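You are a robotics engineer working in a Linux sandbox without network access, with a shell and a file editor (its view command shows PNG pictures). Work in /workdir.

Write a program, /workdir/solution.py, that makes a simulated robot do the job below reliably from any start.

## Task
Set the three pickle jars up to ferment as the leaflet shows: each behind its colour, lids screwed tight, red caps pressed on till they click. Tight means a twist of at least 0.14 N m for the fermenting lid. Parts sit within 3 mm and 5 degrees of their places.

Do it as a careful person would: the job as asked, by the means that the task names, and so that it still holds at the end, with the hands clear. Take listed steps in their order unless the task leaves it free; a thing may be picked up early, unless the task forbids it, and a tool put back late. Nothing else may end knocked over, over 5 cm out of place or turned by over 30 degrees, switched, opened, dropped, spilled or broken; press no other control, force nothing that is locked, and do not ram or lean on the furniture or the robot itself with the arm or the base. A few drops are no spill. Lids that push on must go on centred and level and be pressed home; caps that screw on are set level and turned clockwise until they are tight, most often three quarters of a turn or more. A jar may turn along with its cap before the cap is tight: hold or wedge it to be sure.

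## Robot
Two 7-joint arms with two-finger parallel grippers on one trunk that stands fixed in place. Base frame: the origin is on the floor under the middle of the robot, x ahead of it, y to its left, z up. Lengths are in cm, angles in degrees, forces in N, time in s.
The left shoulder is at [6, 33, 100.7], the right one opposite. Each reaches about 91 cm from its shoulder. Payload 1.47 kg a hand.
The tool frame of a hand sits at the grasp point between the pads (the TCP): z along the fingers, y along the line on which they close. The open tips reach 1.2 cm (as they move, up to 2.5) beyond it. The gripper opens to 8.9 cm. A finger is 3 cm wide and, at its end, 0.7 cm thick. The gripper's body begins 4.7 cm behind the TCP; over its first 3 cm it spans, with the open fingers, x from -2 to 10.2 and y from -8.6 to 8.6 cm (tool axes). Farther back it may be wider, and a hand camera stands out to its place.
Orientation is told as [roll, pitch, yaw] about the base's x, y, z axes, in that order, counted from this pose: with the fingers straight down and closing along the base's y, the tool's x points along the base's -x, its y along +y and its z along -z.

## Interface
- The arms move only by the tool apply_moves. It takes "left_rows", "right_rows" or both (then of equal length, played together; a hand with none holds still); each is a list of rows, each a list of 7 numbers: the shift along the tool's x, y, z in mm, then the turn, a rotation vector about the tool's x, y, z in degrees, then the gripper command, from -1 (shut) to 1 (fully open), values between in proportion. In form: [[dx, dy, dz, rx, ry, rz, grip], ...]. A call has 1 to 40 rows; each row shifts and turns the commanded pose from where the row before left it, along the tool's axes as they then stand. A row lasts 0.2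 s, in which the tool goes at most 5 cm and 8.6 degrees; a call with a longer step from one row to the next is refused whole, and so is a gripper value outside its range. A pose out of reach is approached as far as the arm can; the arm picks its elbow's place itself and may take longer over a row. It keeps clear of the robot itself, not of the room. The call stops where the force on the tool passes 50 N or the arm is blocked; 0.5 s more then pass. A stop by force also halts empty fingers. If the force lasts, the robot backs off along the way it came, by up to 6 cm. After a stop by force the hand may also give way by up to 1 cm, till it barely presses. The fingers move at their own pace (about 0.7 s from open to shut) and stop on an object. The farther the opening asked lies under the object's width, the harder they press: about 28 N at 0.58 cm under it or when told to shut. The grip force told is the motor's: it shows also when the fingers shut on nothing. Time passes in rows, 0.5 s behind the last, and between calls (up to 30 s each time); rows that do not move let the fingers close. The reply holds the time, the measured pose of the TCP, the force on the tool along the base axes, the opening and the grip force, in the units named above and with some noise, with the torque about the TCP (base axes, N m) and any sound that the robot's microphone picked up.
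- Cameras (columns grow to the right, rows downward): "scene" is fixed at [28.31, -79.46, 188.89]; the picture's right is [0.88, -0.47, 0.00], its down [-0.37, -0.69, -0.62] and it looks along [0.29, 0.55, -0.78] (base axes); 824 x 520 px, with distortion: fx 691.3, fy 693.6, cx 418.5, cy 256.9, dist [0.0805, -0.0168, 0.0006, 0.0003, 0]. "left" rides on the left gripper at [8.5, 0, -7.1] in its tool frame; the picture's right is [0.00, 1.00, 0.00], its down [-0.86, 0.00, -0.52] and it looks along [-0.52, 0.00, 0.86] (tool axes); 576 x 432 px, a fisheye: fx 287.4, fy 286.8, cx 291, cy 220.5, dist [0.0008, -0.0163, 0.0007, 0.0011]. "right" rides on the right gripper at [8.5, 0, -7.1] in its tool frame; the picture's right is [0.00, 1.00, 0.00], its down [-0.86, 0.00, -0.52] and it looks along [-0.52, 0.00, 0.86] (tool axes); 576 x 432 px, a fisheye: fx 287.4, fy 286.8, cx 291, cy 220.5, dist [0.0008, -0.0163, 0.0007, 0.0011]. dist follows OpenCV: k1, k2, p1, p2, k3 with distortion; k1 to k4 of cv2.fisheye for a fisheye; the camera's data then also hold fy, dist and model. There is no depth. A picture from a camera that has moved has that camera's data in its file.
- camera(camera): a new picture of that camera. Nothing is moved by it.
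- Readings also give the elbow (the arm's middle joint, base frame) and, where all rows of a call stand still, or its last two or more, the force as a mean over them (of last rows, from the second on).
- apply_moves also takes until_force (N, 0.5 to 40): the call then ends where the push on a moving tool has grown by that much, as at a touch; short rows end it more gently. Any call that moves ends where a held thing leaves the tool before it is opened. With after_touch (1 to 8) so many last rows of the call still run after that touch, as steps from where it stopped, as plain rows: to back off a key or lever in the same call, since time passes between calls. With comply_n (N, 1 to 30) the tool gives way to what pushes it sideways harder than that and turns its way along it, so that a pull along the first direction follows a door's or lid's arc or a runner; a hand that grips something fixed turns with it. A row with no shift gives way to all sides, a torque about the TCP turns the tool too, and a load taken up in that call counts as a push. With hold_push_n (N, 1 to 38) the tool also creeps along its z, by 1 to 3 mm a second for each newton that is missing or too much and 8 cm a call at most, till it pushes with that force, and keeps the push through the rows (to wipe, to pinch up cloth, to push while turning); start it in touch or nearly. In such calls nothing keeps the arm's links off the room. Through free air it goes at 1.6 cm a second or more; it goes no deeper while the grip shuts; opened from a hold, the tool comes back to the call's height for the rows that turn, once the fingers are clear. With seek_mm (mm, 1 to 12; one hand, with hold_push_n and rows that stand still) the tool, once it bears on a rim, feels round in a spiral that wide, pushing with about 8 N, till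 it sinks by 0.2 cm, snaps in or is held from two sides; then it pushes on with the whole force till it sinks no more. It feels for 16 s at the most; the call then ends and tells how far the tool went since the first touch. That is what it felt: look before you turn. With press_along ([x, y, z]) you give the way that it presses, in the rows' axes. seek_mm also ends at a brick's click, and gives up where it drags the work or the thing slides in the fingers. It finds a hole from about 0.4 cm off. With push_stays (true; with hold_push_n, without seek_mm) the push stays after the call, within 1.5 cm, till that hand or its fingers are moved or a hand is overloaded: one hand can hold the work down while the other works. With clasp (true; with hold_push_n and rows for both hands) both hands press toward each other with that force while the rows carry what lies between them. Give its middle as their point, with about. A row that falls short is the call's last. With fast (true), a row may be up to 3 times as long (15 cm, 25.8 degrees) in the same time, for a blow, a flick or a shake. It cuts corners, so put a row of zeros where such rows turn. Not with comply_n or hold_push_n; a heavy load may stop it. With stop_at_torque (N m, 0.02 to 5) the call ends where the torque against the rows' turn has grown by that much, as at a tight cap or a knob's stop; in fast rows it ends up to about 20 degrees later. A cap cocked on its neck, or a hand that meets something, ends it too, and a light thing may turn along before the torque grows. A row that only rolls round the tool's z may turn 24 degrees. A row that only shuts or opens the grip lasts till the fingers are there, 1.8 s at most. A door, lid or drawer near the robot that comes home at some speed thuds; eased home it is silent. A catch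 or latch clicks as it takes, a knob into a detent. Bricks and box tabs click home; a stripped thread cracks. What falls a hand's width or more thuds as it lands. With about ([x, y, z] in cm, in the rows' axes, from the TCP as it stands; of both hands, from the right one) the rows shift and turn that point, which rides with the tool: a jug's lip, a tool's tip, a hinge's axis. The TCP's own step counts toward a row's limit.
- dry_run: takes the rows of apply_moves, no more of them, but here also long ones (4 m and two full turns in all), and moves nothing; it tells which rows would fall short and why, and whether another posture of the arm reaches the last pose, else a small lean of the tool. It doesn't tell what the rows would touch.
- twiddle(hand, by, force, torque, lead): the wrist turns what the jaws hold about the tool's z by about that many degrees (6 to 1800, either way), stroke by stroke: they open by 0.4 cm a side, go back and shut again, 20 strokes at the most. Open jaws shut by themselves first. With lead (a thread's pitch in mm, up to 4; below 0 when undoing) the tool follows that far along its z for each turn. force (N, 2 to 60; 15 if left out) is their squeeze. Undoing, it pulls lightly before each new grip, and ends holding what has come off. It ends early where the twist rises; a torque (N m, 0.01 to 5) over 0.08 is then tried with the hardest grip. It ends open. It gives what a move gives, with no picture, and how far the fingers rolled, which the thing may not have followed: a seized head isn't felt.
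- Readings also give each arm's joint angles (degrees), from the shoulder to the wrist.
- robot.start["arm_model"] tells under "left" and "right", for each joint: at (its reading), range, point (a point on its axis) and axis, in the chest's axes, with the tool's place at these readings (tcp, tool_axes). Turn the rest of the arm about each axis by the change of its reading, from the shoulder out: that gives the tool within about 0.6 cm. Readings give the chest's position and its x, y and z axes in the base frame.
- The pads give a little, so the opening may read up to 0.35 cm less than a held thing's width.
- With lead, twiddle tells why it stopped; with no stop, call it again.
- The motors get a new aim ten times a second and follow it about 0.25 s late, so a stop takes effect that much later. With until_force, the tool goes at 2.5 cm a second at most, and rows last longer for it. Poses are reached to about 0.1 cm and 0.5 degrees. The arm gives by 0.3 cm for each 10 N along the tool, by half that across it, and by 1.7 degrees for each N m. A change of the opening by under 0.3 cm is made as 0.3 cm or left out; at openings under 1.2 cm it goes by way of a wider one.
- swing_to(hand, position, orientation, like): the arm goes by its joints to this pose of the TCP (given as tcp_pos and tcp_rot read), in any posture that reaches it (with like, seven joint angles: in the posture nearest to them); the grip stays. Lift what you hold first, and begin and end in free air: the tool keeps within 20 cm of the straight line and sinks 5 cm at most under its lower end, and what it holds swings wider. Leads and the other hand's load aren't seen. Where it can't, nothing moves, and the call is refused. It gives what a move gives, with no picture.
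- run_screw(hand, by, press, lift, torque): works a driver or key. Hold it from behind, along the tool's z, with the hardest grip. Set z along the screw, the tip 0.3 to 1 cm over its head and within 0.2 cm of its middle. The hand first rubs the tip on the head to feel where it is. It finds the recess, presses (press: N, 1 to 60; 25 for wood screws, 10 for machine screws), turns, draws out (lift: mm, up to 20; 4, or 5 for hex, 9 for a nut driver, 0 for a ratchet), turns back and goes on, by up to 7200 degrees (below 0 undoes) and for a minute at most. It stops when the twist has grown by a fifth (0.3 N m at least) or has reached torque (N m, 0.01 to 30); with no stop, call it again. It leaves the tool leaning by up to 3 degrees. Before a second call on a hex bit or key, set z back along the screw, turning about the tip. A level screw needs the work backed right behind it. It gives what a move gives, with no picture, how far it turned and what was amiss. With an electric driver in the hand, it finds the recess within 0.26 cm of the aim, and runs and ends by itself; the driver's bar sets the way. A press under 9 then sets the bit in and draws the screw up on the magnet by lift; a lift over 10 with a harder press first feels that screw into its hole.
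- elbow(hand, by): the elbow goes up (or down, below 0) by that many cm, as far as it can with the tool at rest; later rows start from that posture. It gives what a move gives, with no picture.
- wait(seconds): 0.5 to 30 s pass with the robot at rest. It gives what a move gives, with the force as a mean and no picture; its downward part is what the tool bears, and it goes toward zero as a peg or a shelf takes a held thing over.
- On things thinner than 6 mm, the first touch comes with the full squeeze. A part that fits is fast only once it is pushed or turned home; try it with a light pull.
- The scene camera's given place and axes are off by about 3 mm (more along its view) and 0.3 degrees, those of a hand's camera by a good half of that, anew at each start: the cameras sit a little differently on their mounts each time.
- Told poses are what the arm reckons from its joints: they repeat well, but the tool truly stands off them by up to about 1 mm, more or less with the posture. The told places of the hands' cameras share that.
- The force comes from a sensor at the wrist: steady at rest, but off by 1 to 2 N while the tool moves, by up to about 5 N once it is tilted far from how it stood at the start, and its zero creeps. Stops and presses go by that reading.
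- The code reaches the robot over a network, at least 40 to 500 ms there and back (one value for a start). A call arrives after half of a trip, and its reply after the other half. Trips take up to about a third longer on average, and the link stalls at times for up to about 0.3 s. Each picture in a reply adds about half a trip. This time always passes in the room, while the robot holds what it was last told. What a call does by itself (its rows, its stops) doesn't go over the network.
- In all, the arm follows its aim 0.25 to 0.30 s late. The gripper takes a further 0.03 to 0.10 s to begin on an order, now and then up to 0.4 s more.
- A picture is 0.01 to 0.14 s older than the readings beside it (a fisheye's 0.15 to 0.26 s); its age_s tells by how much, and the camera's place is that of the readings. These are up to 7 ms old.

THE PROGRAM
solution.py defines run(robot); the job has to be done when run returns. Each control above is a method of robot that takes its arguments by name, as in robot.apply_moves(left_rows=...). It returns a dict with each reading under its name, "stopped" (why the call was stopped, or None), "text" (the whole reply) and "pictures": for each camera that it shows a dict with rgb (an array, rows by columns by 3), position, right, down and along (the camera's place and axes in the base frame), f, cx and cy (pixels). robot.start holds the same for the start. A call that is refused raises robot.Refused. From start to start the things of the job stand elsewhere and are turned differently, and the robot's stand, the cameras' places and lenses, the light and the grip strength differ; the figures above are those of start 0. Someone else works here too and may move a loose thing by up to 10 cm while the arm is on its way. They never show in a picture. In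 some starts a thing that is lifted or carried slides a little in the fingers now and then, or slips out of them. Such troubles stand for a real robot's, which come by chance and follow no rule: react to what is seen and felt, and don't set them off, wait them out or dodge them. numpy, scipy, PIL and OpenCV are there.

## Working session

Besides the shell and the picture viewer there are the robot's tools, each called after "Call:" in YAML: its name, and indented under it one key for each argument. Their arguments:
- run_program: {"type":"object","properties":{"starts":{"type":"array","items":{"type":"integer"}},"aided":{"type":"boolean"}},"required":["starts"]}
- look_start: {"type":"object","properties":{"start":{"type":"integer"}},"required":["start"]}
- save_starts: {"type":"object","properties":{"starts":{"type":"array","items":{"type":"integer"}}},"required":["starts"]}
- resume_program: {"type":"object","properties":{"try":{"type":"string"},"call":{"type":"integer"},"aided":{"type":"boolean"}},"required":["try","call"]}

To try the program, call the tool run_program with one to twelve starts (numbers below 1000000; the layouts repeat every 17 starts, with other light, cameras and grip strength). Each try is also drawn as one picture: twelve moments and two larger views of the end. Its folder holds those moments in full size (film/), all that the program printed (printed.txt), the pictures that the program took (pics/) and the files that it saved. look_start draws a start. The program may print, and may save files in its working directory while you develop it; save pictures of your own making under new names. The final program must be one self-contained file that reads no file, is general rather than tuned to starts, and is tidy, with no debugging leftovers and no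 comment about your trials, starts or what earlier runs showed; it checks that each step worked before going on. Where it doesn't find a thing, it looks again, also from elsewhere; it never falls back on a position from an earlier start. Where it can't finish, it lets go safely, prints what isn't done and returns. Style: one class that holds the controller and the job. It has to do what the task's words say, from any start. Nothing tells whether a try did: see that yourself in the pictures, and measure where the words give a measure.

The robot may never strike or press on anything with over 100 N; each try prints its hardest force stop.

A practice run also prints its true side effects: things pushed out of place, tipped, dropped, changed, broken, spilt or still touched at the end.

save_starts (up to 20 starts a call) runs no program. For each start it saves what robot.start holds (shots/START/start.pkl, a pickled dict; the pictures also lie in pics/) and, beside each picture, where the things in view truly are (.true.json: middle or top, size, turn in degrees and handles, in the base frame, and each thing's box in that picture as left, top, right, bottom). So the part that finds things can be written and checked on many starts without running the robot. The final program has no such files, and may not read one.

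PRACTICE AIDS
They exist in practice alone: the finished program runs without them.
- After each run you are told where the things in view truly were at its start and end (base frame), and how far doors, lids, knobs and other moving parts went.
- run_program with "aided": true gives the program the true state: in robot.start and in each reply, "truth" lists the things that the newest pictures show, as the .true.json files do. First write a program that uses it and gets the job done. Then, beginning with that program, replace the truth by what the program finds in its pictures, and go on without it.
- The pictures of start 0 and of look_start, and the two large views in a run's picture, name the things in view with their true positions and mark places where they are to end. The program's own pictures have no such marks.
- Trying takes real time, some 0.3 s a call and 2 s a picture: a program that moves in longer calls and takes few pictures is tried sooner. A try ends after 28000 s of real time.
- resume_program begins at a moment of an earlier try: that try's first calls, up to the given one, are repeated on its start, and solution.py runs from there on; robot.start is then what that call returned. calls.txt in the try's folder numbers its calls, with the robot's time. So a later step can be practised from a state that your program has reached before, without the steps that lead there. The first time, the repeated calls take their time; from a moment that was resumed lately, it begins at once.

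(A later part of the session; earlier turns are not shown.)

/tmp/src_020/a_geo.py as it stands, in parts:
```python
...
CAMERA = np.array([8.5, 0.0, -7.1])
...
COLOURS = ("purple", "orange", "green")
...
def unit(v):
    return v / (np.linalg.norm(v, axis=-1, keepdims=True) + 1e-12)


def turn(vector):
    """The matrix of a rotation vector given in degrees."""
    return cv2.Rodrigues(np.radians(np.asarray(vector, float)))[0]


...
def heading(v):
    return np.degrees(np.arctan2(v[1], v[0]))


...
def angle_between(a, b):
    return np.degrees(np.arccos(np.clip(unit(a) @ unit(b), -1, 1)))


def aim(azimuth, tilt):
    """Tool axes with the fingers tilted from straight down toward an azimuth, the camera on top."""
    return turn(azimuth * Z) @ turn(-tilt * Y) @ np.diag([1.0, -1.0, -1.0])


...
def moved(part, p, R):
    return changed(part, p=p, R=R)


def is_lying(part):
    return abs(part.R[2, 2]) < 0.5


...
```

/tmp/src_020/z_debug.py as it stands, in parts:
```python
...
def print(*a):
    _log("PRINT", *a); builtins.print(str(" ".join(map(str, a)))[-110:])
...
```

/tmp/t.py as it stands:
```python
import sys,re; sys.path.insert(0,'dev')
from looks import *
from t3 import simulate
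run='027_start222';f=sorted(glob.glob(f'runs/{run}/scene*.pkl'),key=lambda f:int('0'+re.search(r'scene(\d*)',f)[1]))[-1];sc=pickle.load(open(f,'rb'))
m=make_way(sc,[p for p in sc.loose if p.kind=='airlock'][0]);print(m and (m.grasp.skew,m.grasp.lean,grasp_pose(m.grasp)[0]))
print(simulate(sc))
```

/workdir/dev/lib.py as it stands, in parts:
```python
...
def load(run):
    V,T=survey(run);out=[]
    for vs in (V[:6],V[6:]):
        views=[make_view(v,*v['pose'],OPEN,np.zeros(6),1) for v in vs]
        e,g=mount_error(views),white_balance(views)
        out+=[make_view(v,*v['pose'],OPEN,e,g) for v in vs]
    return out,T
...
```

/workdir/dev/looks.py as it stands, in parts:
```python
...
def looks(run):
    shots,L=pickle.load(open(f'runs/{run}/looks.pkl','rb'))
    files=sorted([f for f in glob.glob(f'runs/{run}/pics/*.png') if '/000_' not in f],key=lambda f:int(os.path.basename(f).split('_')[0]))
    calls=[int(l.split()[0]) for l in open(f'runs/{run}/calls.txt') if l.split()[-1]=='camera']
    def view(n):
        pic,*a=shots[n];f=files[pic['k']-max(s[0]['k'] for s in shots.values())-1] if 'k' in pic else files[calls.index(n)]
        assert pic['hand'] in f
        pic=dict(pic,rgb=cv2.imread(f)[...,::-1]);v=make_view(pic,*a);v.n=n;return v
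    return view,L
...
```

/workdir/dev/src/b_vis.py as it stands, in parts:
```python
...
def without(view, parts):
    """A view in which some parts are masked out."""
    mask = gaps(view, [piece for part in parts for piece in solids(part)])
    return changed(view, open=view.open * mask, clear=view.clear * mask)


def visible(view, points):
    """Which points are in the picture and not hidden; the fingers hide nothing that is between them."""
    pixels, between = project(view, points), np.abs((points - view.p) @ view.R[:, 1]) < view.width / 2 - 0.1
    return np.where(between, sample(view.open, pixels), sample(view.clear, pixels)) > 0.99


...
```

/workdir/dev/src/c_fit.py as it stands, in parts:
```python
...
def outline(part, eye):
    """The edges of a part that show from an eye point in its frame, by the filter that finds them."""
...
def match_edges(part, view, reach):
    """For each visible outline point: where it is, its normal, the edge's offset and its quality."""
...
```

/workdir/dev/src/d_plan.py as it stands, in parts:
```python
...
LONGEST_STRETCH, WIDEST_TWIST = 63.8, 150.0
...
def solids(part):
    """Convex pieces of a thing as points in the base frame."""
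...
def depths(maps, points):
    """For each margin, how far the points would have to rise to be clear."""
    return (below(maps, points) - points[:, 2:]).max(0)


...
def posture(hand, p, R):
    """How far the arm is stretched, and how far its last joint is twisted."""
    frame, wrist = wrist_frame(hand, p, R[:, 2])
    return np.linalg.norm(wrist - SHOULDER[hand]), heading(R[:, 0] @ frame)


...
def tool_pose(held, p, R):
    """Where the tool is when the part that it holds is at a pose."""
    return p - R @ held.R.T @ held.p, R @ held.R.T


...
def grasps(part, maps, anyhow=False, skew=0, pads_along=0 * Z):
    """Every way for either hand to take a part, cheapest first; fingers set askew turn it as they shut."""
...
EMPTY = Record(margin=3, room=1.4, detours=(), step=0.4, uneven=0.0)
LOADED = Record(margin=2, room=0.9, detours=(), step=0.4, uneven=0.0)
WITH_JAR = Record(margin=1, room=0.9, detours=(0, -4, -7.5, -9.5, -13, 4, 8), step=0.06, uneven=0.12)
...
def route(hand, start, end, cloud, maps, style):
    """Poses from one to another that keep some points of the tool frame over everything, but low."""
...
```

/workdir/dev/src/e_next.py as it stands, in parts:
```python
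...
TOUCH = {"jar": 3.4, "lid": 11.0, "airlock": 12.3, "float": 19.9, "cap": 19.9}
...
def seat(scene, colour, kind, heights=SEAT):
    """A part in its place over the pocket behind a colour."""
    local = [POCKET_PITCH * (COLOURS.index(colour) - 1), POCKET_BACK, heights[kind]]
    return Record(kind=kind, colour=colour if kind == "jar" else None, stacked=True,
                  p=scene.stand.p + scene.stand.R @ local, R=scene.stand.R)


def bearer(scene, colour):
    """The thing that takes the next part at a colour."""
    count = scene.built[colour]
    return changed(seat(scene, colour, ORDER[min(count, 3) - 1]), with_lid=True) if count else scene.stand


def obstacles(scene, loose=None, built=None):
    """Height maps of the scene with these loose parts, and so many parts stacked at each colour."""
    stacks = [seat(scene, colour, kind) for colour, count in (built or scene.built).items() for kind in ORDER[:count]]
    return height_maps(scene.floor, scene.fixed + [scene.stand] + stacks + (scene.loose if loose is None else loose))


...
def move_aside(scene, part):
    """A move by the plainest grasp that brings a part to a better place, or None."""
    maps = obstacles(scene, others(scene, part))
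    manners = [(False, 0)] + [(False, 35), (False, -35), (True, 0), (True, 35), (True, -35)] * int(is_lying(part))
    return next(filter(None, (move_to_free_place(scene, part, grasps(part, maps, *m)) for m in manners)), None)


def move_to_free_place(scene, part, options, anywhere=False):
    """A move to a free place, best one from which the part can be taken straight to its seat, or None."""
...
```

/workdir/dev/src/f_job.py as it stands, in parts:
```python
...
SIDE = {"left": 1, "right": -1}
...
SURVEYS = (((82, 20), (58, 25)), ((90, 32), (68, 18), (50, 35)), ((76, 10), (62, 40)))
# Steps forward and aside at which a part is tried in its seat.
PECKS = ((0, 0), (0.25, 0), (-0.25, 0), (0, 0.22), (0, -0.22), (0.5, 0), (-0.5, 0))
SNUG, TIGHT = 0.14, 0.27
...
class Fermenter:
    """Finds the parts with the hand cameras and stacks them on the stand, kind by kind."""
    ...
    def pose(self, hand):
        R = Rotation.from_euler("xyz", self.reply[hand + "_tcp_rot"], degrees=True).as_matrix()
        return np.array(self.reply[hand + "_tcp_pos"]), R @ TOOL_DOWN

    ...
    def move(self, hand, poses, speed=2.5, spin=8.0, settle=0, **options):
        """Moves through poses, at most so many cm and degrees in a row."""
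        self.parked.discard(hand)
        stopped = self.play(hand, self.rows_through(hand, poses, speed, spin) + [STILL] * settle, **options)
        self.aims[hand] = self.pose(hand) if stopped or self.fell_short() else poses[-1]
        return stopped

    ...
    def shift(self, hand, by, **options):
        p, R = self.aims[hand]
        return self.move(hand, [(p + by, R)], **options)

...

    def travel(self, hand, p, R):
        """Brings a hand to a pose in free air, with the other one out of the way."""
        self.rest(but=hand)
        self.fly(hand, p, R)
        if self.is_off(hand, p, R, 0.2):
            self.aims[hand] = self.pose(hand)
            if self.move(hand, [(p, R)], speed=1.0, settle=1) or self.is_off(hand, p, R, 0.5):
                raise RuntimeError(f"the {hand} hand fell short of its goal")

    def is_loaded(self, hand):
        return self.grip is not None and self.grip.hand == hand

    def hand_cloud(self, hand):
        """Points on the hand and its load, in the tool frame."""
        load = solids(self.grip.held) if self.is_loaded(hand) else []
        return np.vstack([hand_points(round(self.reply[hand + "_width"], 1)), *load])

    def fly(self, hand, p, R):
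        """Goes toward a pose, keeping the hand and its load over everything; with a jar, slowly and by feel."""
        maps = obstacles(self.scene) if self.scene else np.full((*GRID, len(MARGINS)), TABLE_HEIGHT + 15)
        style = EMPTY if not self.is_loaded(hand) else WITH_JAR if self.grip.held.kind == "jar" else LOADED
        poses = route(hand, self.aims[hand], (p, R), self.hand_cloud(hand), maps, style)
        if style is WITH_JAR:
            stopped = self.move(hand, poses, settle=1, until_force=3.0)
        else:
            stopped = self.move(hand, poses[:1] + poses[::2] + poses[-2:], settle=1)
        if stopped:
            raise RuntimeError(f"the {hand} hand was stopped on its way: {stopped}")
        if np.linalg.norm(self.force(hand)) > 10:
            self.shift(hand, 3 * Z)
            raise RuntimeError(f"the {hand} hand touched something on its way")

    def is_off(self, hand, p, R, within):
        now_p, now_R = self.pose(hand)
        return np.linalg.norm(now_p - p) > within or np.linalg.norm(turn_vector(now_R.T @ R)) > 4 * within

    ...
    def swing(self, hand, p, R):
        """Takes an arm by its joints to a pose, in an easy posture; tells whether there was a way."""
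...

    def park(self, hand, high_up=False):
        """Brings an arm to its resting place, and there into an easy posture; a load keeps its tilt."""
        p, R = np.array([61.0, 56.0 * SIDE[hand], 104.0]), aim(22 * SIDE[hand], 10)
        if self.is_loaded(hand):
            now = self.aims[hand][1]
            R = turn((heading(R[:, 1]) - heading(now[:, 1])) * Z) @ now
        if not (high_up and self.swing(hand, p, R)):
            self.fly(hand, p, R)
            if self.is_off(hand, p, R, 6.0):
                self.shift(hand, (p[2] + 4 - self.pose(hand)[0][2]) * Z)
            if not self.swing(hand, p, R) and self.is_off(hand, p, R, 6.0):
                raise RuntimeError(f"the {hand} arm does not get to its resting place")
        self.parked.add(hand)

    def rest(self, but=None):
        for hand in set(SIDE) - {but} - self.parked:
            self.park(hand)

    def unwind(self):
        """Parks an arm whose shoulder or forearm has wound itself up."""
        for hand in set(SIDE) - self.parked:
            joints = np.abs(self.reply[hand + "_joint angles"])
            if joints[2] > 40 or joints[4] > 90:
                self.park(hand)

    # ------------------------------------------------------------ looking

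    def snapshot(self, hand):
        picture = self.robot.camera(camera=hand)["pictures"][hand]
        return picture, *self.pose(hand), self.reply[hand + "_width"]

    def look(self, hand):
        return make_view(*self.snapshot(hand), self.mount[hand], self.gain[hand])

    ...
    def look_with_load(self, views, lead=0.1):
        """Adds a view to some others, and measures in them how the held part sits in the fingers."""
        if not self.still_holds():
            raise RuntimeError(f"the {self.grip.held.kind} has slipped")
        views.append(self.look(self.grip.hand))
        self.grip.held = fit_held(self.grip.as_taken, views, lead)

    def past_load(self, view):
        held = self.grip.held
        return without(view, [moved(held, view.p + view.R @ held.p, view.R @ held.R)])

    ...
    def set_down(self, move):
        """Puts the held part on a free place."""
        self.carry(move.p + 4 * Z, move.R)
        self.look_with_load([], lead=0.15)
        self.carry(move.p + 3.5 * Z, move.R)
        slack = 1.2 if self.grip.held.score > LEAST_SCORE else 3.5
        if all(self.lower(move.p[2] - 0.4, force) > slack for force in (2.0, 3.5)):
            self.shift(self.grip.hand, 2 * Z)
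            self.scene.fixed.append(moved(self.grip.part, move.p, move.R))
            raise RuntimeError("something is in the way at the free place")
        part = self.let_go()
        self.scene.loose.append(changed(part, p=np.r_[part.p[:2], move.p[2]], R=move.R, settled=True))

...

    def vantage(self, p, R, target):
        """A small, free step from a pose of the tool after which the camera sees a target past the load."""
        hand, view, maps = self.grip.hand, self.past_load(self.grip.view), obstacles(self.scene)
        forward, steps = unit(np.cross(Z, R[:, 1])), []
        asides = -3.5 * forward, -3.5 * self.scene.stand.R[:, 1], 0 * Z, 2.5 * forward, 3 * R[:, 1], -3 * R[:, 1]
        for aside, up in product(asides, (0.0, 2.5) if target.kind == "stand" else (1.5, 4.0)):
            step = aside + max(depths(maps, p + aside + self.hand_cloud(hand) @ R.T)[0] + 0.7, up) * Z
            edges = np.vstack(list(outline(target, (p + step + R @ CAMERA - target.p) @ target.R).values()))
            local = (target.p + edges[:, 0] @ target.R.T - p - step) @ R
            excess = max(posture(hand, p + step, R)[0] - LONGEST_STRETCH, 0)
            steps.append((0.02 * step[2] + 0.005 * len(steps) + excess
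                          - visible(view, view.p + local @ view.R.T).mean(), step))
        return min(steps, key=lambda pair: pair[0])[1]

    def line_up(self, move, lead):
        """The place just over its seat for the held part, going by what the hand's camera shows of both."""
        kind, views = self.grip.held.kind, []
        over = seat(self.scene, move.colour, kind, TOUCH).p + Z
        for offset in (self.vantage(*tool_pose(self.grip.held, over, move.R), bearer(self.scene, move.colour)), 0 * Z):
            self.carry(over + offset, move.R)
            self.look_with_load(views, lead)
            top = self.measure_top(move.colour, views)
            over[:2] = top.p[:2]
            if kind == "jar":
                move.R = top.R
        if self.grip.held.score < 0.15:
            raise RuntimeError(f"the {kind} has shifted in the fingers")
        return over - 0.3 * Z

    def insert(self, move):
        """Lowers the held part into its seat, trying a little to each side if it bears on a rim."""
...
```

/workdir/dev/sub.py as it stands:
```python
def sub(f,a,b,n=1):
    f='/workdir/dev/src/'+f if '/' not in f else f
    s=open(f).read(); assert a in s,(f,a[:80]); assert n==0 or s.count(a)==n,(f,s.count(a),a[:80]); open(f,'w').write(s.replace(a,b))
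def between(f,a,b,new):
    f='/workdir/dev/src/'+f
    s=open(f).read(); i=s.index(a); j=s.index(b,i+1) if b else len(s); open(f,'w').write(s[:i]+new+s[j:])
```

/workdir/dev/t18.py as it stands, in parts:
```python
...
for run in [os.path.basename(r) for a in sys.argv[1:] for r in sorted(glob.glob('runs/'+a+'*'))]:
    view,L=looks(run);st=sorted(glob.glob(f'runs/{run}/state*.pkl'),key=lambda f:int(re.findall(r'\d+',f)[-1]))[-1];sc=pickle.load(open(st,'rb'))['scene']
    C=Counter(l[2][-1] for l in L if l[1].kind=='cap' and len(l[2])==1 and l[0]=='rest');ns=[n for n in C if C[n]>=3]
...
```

```bash
cd /workdir; cat > /tmp/e1.py <<'EOF'
import sys; sys.path.insert(0,'dev')
from sub import *
sub('e_next.py','''    manners = [(False, 0)] + [(False, 35), (False, -35), (True, 0), (True, 35), (True, -35)] * int(is_lying(part))
    return next(filter(None, (move_to_free_place(scene, part, grasps(part, maps, *m)) for m in manners)), None)
''','''    manners = [*product([False], (0, 35, -35)), *product([True], (0, 25, -25, 42, -42))]
    options = (grasps(part, maps, *manner) for manner in (manners if is_lying(part) else manners[:1]))
    return next(filter(None, (move_to_free_place(scene, part, some) for some in options)), None)
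''')
between('f_job.py','    def travel(','    def is_loaded(','''    def travel(self, hand, p, R):
        """Brings a hand to a pose in free air, with the other one out of the way."""
        self.rest(but=hand)
        self.fly(hand, p, R)
        if self.is_off(hand, p, R, 2.0):
            self.park(hand)
            self.fly(hand, p, R)
        if self.is_off(hand, p, R, 0.2) and not self.is_off(hand, p, R, 2.0):
            self.aims[hand] = self.pose(hand)
            self.move(hand, [(p, R)], speed=1.0, settle=1)
        if self.is_off(hand, p, R, 0.5):
            raise RuntimeError(f"the {hand} hand fell short of its goal")

''')
between('f_job.py','    def park(','    def rest(','''    def park(self, hand, high_up=False):
        """Brings an arm to its resting place, and there into an easy posture; a jar stays upright."""
        p, R = np.array([61.0, 56.0 * SIDE[hand], 104.0]), aim(22 * SIDE[hand], 10)
        if self.style(hand) is WITH_JAR:
            now = self.aims[hand][1]
            R = turn((heading(R[:, 1]) - heading(now[:, 1])) * Z) @ now
        if not (high_up and self.swing(hand, p, R)):
            self.fly(hand, p, R)
            if self.is_off(hand, p, R, 6.0):
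                self.shift(hand, (p[2] + 4 - self.pose(hand)[0][2]) * Z - 8 * X)
            if not self.swing(hand, p, R) and self.is_off(hand, p, R, 6.0):
                stops = [np.array([x, y * SIDE[hand], 112.0]) for x, y in ((55, 33), (40, 55), (50, 15))]
                if not any(self.swing(hand, stop, R) and self.swing(hand, p, R) for stop in stops):
                    raise RuntimeError(f"the {hand} arm does not get to its resting place")
        self.parked.add(hand)

''')
between('f_job.py','    def unwind(','    # ------------------------------------------------------------ looking','''    def unwind(self):
        """Parks an arm whose shoulder or forearm has wound itself up, or whose wrist is bent back."""
        for hand in set(SIDE) - self.parked:
            joints = self.reply[hand + "_joint angles"]
            if abs(joints[2]) > 40 or abs(joints[4]) > 90 or joints[5] < 0:
                self.park(hand)

''')
sub('f_job.py','''        style = EMPTY if not self.is_loaded(hand) else WITH_JAR if self.grip.held.kind == "jar" else LOADED
        poses = route(hand, self.aims[hand], (p, R), self.hand_cloud(hand), maps, style)
        if style is WITH_JAR:''','''        poses = route(hand, self.aims[hand], (p, R), self.hand_cloud(hand), maps, self.style(hand))
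        if self.style(hand) is WITH_JAR:''')
sub('f_job.py','''    def is_loaded(self, hand):
        return self.grip is not None and self.grip.hand == hand
''','''    def style(self, hand):
        if not self.grip or self.grip.hand != hand:
            return EMPTY
        return WITH_JAR if self.grip.held.kind == "jar" else LOADED
''')
sub('f_job.py','load = solids(self.grip.held) if self.is_loaded(hand) else []','load = [] if self.style(hand) is EMPTY else solids(self.grip.held)')
sub('f_job.py','''            self.look_with_load([], lead=0.15)
            self.unwind()
''','''            self.look_with_load([], lead=0.15)
            if self.grip.held.kind != "jar":
                self.unwind()
''')
EOF
python3 /tmp/e1.py; export OMP_NUM_THREADS=1 OPENBLAS_NUM_THREADS=1; python3 /tmp/t.py; cat > dev/t20.py <<'EOF'
# how many outline points of the bearer each line-up saw
import sys,re; sys.path.insert(0,'dev')
from looks import *
out=[]
for run in [os.path.basename(r) for a in sys.argv[1:] for r in sorted(glob.glob('runs/'+a+'*'))]:
    view,L=looks(run)
    for i,l in enumerate(L):
        if i and L[i-1][0]=='held' and l[0]=='rest' and l[2]==L[i-1][2]:
            v=without(view(l[2][-1]),[L[i-1][1]]);f=match_edges(l[1],v,2)
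            out.append((l[1].kind,len(f[0]) if f else 0,round(float(l[1].score),2),round(angle_between(v.R[:,2],-Z)),run[9:]+'#%d'%l[2][-1]))
for k in('stand','jar','lid','airlock'):
    S=sorted(o[1:] for o in out if o[0]==k);print(k,len(S),np.percentile([s[0] for s in S],[25,50]),*S[:10])
EOF
python3 dev/t20.py 025 026 027
```

```text
(42, 126, array([ 84.73, -19.02,  77.95]))
 <airlock[ 84. -15.]L>[ 62. -16.]L r126:28/29> Ao:r82:2 Fp:l12:0 Fo:l24:1 Fg:r90:2 Co:l8:0 Cp:l8:1 Cg:r32:3 9s
stand 87 [134. 169.] (16, 0.72, 32, '226#100') (18, 0.74, 24, '224#83') (24, 0.78, 24, '216#80') (44, 0.76, 32, '209#92') (49, 0.85, 16, '223#86') (50, 0.84, 16, '206#106') (54, 0.83, 24, '207#82') (55, 0.84, 24, '220#59') (59, 0.84, 8, '224#38') (60, 0.84, 16, '212#94')
jar 76 [46. 52.] (42, 0.63, 24, '217#242') (42, 0.68, 24, '209#209') (42, 0.71, 24, '221#247') (42, 0.72, 24, '208#244') (42, 0.72, 24, '208#355') (42, 0.73, 24, '204#252') (42, 0.74, 24, '218#248') (43, 0.56, 24, '217#201') (43, 0.72, 24, '214#237') (43, 0.73, 24, '225#279')
lid 75 [ 9. 16.] (0, 0.0, 82, '219#396') (0, 0.0, 102, '219#342') (2, 0.3, 102, '220#344') (4, 0.42, 68, '219#313') (4, 0.45, 102, '218#349') (4, 0.46, 92, '227#346') (5, 0.51, 82, '222#413') (5, 0.52, 82, '212#337') (7, 0.55, 68, '223#283') (7, 0.57, 68, '204#331')
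airlock 138 [168. 168.] (66, 0.38, 90, '204#460') (111, 0.3, 82, '213#405') (113, 0.41, 90, '221#418') (118, 0.62, 44, '212#442') (119, 0.38, 90, '205#391') (121, 0.63, 44, '210#405') (122, 0.57, 44, '227#412') (140, 0.63, 32, '216#561') (141, 0.65, 32, '205#480') (141, 0.72, 32, '217#489')
```

```bash
cd /workdir; cat > /tmp/e1.py <<'EOF'
import sys; sys.path.insert(0,'dev')
from sub import *
between('f_job.py','    def vantage(','    def line_up(','''    def vantage(self, p, R, target):
        """A small, free step from a pose of the tool after which the camera sees a target past the load."""
        hand, view, maps = self.grip.hand, self.past_load(self.grip.view), obstacles(self.scene)
        forward, steps = unit(np.cross(Z, R[:, 1])), []
        for (ahead, aside), up in product(VANTAGES, (0.0, 2.5) if target.kind == "stand" else (1.5, 4.0)):
            step = ahead * forward + aside * R[:, 1]
            step += max(depths(maps, p + step + self.hand_cloud(hand) @ R.T)[0] + 0.7, up) * Z
            edges = np.vstack(list(outline(target, (p + step + R @ CAMERA - target.p) @ target.R).values()))
            local = (target.p + edges[:, 0] @ target.R.T - p - step) @ R
            excess = max(posture(hand, p + step, R)[0] - LONGEST_STRETCH, 0)
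            seen = min(visible(view, view.p + local @ view.R.T).mean(), 0.4 if target.kind == "stand" else 0.7)
            steps.append((0.02 * step[2] + 0.007 * len(steps) + excess - seen, step))
        return min(steps, key=lambda pair: pair[0])[1]

''')
sub('f_job.py','''# Steps forward and aside at which a part is tried in its seat.
''','''# Steps forward and aside from which a seat is looked at, and at which a part is tried in it.
VANTAGES = ((-3.5, 0), (-3, 2), (-3, -2), (0, 0), (2.5, 0), (0, 3), (0, -3), (-7, 0), (-4, 6), (-4, -6))
''')
EOF
python3 /tmp/e1.py; export OMP_NUM_THREADS=1 OPENBLAS_NUM_THREADS=1; cat > dev/t21.py <<'EOF'
# vantage steps that would be chosen for the logged line-ups
import sys,re; sys.path.insert(0,'dev')
from looks import *
from collections import defaultdict
out=defaultdict(list)
for run in [os.path.basename(r) for a in sys.argv[1:] for r in sorted(glob.glob('runs/'+a+'*'))]:
    view,L=looks(run);N=sorted(int(re.findall(r'\d+',f)[-1]) for f in glob.glob(f'runs/{run}/state*.pkl'));shots=pickle.load(open(f'runs/{run}/looks.pkl','rb'))[0]
    for i,l in enumerate(L):
        if i and L[i-1][0]=='held' and l[0]=='rest' and l[2]==L[i-1][2]:
            n=l[2][-1];v=view(n);w=L[i-1][1];sc=pickle.load(open(f'runs/{run}/state{max(k for k in N if k<n)}.pkl','rb'))['scene'];hand=shots[n][0]['hand']
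            c=min(COLOURS,key=lambda c:np.linalg.norm((seat(sc,c,'jar').p-w.p)[:2]))
            f=Fermenter.__new__(Fermenter);f.scene=sc;f.reply={hand+'_width':v.width};held=moved(w,(w.p-v.p)@v.R,v.R.T@w.R);f.grip=Record(hand=hand,held=held,view=v)
            sc.loose=[p for p in sc.loose if p.kind!=w.kind]
            p,R=tool_pose(held,seat(sc,c,w.kind,TOUCH).p+Z,w.R);t=bearer(sc,c);s=f.vantage(p,R,t)
            m=match_edges(moved(t,t.p+v.p-p-s,t.R),f.past_load(v),2)
            out[w.kind+' flat'*int(angle_between(v.R[:,2],-Z)>50)].append((len(m[0]) if m else 0,tuple(int(round(x)) for x in (s@np.cross(Z,R[:,1]),s@R[:,1],s[2]))))
from collections import Counter
for k,S in out.items(): print(k,np.percentile([s[0] for s in S],[0,10,25,50]),str(Counter(s[1] for s in S).most_common(9)).replace(' ',''))
EOF
python3 dev/t21.py 026 027
```

```text
jar [ 78.   90.6 114.  172. ] [((-3,0,0),34),((0,0,0),7),((-7,0,7),4),((-7,0,0),2),((-4,-6,0),1),((-3,2,0),1)]
lid [37.  41.4 43.  48. ] [((-3,0,2),45)]
airlock flat [ 0.   2.3 21.5 28. ] [((-4,-6,2),9),((-4,-6,1),8),((-4,6,2),5),((0,0,2),4),((-3,2,2),3),((-4,6,1),2),((-3,0,2),2),((0,0,4),1)]
float [127.  164.8 168.  168. ] [((-3,0,2),35),((-3,2,1),1),((-3,2,2),1)]
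float flat [70.   74.3  80.75 91.5 ] [((-3,0,2),1),((-3,0,4),1)]
cap [140.  162.8 168.  168. ] [((-3,0,2),39)]
airlock [82.  82.  82.5 83. ] [((-3,0,2),11)]
```

```bash
cd /workdir; cat > /tmp/e1.py <<'EOF'
import sys; sys.path.insert(0,'dev')
from sub import *
sub('f_job.py','0.4 if target.kind == "stand" else 0.7','0.22 if target.kind == "stand" else 0.7')
sub('f_job.py','(-4, 6), (-4, -6))','(-4, 6), (-4, -6),\n            (-5, 9), (-5, -9))')
EOF
python3 /tmp/e1.py; export OMP_NUM_THREADS=1 OPENBLAS_NUM_THREADS=1; echo 'print(sorted(out["airlock flat"])[:8])' >> dev/t21.py; python3 dev/t21.py 025 026 027 | grep -v "^lid\|^cap\|^float"
```

```text
jar [ 44.   66.  106.5 148. ] [((-3,0,0),59),((0,0,0),17),((-5,9,0),6),((0,-3,0),2),((0,3,0),2),((-3,-2,0),1)]
airlock [82. 82. 82. 83.] [((-3,0,2),18)]
airlock flat [ 0.  50.2 68.  70. ] [((-5,9,2),30),((-5,9,1),21),((-3,2,2),2),((-5,-9,2),1),((-3,0,2),1),((-5,-9,1),1),((-4,-6,2),1)]
[(0, (-3, 0, 2)), (2, (-3, 2, 2)), (2, (-3, 2, 2)), (15, (-5, 9, 2)), (45, (-5, -9, 1)), (49, (-5, 9, 1)), (51, (-5, 9, 2)), (52, (-5, 9, 1))]
```

```bash
cd /workdir && wc -l dev/src/* && cat dev/src/a_geo.py dev/src/b_vis.py
```

```text
  102 dev/src/a_geo.py
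  145 dev/src/b_vis.py
  390 dev/src/c_fit.py
  235 dev/src/d_plan.py
  250 dev/src/e_next.py
  575 dev/src/f_job.py
  107 dev/src/z_debug.py
 1804 total
"""Sets three pickle jars up to ferment: jars into the stand, then lids, airlocks, floats and caps.

Lengths are in cm, angles in degrees, forces in N. A pose is a position p with a matrix R whose
columns are the frame's axes. A part's frame sits in the middle of its foot with z along its axis.
"""
from functools import lru_cache
from itertools import permutations, product
from types import SimpleNamespace as Record

import cv2
import numpy as np
from scipy.spatial.transform import Rotation

X, Y, Z = np.eye(3)
TOOL_DOWN = np.diag([-1.0, 1.0, -1.0])
OPEN = 8.89
CAMERA = np.array([8.5, 0.0, -7.1])

# Half width and height of each kind of part.
RADIUS = {"jar": 2.9, "lid": 2.9, "airlock": 1.7, "float": 1.1, "cap": 2.0}
HEIGHT = {"jar": 10.0, "lid": 2.7, "airlock": 9.4, "float": 3.6, "cap": 1.5, "stand": 3.4, "rack": 2.0,
          "mat": 1.0, "leaflet": 0.0}
ROUND = ("lid", "airlock", "float", "cap")
COLOURS = ("purple", "orange", "green")
POCKET_PITCH, POCKET_BACK = 8.2, 1.22


# ---------------------------------------------------------------- geometry

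def unit(v):
    return v / (np.linalg.norm(v, axis=-1, keepdims=True) + 1e-12)


def turn(vector):
    """The matrix of a rotation vector given in degrees."""
    return cv2.Rodrigues(np.radians(np.asarray(vector, float)))[0]


def turn_vector(R):
    return Rotation.from_matrix(R).as_rotvec(degrees=True)


def heading(v):
    return np.degrees(np.arctan2(v[1], v[0]))


def wrap(angle, period=360.0):
    return (angle + period / 2) % period - period / 2


def angle_between(a, b):
    return np.degrees(np.arccos(np.clip(unit(a) @ unit(b), -1, 1)))


def aim(azimuth, tilt):
    """Tool axes with the fingers tilted from straight down toward an azimuth, the camera on top."""
    return turn(azimuth * Z) @ turn(-tilt * Y) @ np.diag([1.0, -1.0, -1.0])


def middle(part):
    return part.p + part.R[:, 2] * HEIGHT[part.kind] / 2


def changed(record, **fields):
    return Record(**{**vars(record), **fields})


def moved(part, p, R):
    return changed(part, p=p, R=R)


def is_lying(part):
    return abs(part.R[2, 2]) < 0.5


def finger_reach(width):
    """How far the finger tips stand beyond the TCP at an opening."""
    return np.sqrt(5.5 ** 2 - (3.546 - (OPEN - width) / 2) ** 2) - 3.004


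def box_points(xs, ys, zs, step=np.inf):
    """Points on the faces of a box, at most one step apart."""
    axes = [np.linspace(a, b, 2 + int(abs(b - a) / step)) for a, b in (xs, ys, zs)]
    grid = np.stack(np.meshgrid(*axes, indexing="ij"), -1)
    inner = np.zeros(grid.shape[:3], bool)
    inner[1:-1, 1:-1, 1:-1] = True
    return grid[~inner]


def finger_pieces(width, step=np.inf):
    """Convex pieces of both fingers as points in the tool frame."""
    h, t = width / 2, finger_reach(width)
    knuckle = np.array([0, 5.05 + 0.41 * width, -3.55 - 0.25 * width - 0.0115 * width ** 2])
    pivot, bend = np.array([0, h + 1.05, t - 4.5]), np.array([0, h + 2.3, t - 5.9])
    joint = box_points((-1.35, 1.35), (-0.55, 0.55), (-0.55, 0.55), step)
    pieces = [box_points((-1.5, 1.5), (h, h + 0.7), (t - 3.8, t - 0.25), step),
              box_points((-1.25, 1.25), (h, h + 0.7), (t - 0.25, t), step),
              box_points((-0.8, 0.8), (h + 0.2, h + 1.25), (t - 4.5, t - 0.85), step),
              np.vstack([joint + p for p in np.linspace(pivot, bend, 3)]),
              np.vstack([joint * [0.5, 1, 1] + p for p in np.linspace(bend, knuckle - 0.55 * Y, 3)])]
    return pieces + [piece * [1, -1, 1] for piece in pieces]


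# ---------------------------------------------------------------- pictures

# Each filter is a mix of R, G and B that is bright on one kind of surface and dark on the table.
FILTERS = {"green": (-0.5, 1.0, -0.6), "purple": (0.5, -1.0, 0.6), "orange": (0.6, -0.75, -0.1),
           "red": (0.6, -0.7, -0.3), "light": (0.2, 0.2, 0.0), "warm": (0.4, 0.0, -0.4)}
# Filters for colourless things mix a pixel's least and greatest channel with a level.
GREYNESS = {"pale": (0.6, -0.25, 0.0), "glassy": (0.9, -0.56, 120.0), "murky": (-1.0, 0.55, 160.0)}
WOOD = np.array([1.25, 1.0, 0.62])
# Pixels by which the bright side of an edge spreads.
BLOOM = 0.4


def project(view, points):
    q = (points - view.pos) @ view.axes.T
    r = np.hypot(q[..., 0], q[..., 1]) + 1e-9
    t = np.arctan2(r, q[..., 2])
    scale = t * np.polyval([*view.dist[::-1], 1.0], t * t) / r
    return q[..., :2] * scale[..., None] * view.focal + view.centre


def sample(image, pixels):
    grid = pixels.astype(np.float32)
    if grid.ndim == 2:
        return sample(image, grid[None])[0]
    return cv2.remap(image, grid, None, cv2.INTER_LINEAR, borderMode=cv2.BORDER_CONSTANT)


def make_view(picture, p, R, width, mount, gain):
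    """A hand camera's picture with its corrected place and with masks of what the hand hides."""
    axes = np.array([picture[name] for name in ("right", "down", "along")], float)
    view = Record(rgb=picture["rgb"].astype(np.float32) * np.float32(gain), filtered={},
                  pos=picture["position"] + mount[:3] @ axes, axes=turn(mount[3:]).T @ axes,
                  focal=np.array([picture["f"], picture["fy"]]), dist=np.array(picture["dist"]),
                  centre=np.array([picture["cx"], picture["cy"]]), p=p, R=R, width=width)
    rows, columns = np.indices(view.rgb.shape[:2])
    body = project(view, p + R @ [3.1, 0.0, -4.6])[1] - 12
    view.open = np.float32((np.hypot(columns - view.centre[0], rows - view.centre[1]) < 1.03 * view.focal[0])
                           & (rows > 2) & (rows < body) & (columns > 2) & (columns < columns.max() - 2))
    view.clear = view.open * gaps(view, [p + piece @ R.T for piece in finger_pieces(width)])
    return view


def gaps(view, pieces):
    """A mask of the pixels that some convex pieces leave free."""
    mask = np.ones_like(view.open)
    for points in pieces:
        hull = cv2.convexHull(np.round(project(view, points)).astype(np.int32))
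        cv2.polylines(cv2.fillConvexPoly(mask, hull, 0), [hull], True, 0, 7)
    return mask


def without(view, parts):
    """A view in which some parts are masked out."""
    mask = gaps(view, [piece for part in parts for piece in solids(part)])
    return changed(view, open=view.open * mask, clear=view.clear * mask)


def visible(view, points):
    """Which points are in the picture and not hidden; the fingers hide nothing that is between them."""
    pixels, between = project(view, points), np.abs((points - view.p) @ view.R[:, 1]) < view.width / 2 - 0.1
    return np.where(between, sample(view.open, pixels), sample(view.clear, pixels)) > 0.99


def filtered(view, name):
    if name not in view.filtered:
        if name in GREYNESS:
            channels, (least, most, level) = cv2.split(view.rgb), GREYNESS[name]
            image = least * np.min(channels, 0) + most * np.max(channels, 0) + level
        elif name == "dark line":
            grey = cv2.GaussianBlur(view.rgb.mean(2), (0, 0), 0.5) + 20
            image = 200 * (0.96 - grey / cv2.morphologyEx(grey, cv2.MORPH_CLOSE, np.ones((5, 5))))
        else:
            image = view.rgb @ np.float32(FILTERS[name])
        view.filtered[name] = np.maximum(cv2.GaussianBlur(image, (0, 0), 0.8), 0)
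    return view.filtered[name]


def white_balance(views):
    """Gains that give the table's wood, the commonest warm bright colour, its usual hue."""
    pixels = np.vstack([view.rgb[::4, ::4][view.clear[::4, ::4] > 0] for view in views]) + 1
    warmth = (pixels[:, 0] - pixels[:, 2]) * (pixels.max(1) < 250)
    pixels = pixels[warmth > np.percentile(warmth, 60)]
    return WOOD / np.median(pixels / pixels[:, 1:2], axis=0)


def edge_normals(view, points, along, outward):
    pixels = project(view, points)
    normals = unit((project(view, points + 0.02 * along) - pixels)[:, ::-1] * [1, -1])
    side = np.sum((project(view, points + 0.02 * outward) - pixels) * normals, 1)
    return pixels, normals * np.where(side < 0, -1, 1)[:, None]


def find_edges(image, pixels, normals, reach):
    """Along each normal, the offset at which the image falls off, and how clean that edge is (0 to 1)."""
    offsets = np.arange(-reach - 1.5, reach + 1.6, 0.5)
    line = pixels[:, None] + normals[:, None] * offsets[:, None]
    aside = normals[:, None, ::-1] * [1, -1]
    left, right = sample(image, line - aside), sample(image, line + aside)
    profile = (left + right + sample(image, line)) / 3
    fall, cross = (profile[:, :-4] - profile[:, 4:]) / 2, (left - right)[:, 2:-2] / 2
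    offsets = offsets[2:-2]
    peak = (fall[:, 1:-1] >= fall[:, :-2]) & (fall[:, 1:-1] > fall[:, 2:])
    merit = np.sqrt(np.maximum(fall - np.abs(cross), 0)) * np.exp(-0.5 * (offsets / reach) ** 2)
    rows, best = np.arange(len(pixels)), 1 + np.argmax(merit[:, 1:-1] * peak, 1)
    a, b, c = (fall[rows, best + i] for i in (-1, 0, 1))
    quality = np.clip((b - 0.3) / (np.hypot(b, 2 * cross[rows, best]) + 1.0), 0, 1) * peak[rows, best - 1]
    return offsets[best] + np.clip(0.25 * (c - a) / (2 * b - a - c + 1e-6), -0.5, 0.5), quality


def pixel_gradient(view, points, normals):
    """How many pixels along its normal each point moves for a cm along each base axis."""
    steps = project(view, points[:, None] + 0.01 * np.eye(3)) - project(view, points)[:, None]
    return np.einsum("nij,nj->ni", steps, normals) / 0.01


def line_edge(a, b, outward, count):
    a, b = np.asarray(a, float), np.asarray(b, float)
    share = (np.arange(count)[:, None] + 0.5) / count
    return np.stack(np.broadcast_arrays(a + share * (b - a), unit(b - a), np.asarray(outward, float)), 1)


def mount_error(views):
    """Shift and turn of a hand camera off its told place, from the outline of the open fingers."""
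    view, h = views[0], OPEN / 2 + 0.04
    image = -cv2.GaussianBlur(np.mean([v.rgb.mean(2) for v in views], 0), (0, 0), 0.7)
    edges = np.vstack([line_edge((1.0, h, 1.12), (-1.0, h, 1.12), -Y, 14),
                       line_edge((-1.46, h, 0.6), (-1.46, h, -2.0), -Y, 18),
                       line_edge((1.5, h + 0.72, 0.7), (1.5, h + 0.72, -0.5), Y, 14),
                       line_edge((1.45, h + 0.3, 1.12), (1.45, h + 0.6, 1.12), X + Z, 8)])
    edges = np.vstack([edges, edges * [1, -1, 1]]) @ view.R.T
    points, error = view.p + edges[:, 0], np.zeros(7)
    prior = np.diag(np.array([0.2, 0.2, 0.3, 0.1, 0.1, 0.15, 1.0]) ** -2.0)
    for reach in (12, 8, 4, 3, 2, 2):
        trial = changed(view, pos=view.pos + error[:3] @ view.axes, axes=turn(error[3:6]).T @ view.axes)
        pixels, normals = edge_normals(trial, points, edges[:, 1], edges[:, 2])
        offset, quality = find_edges(image, pixels, normals, reach)
        slope = -pixel_gradient(trial, points, normals)
        J = np.c_[slope @ view.axes.T, np.radians(np.cross(points - trial.pos, slope)) @ view.axes.T,
                  np.ones(len(points))]
        offset -= error[6]
        weighted = J.T * quality / (1 + (3 * offset / reach) ** 2)
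        error += np.linalg.solve(weighted @ J + prior, weighted @ offset - prior @ error)
    return error[:6]
```

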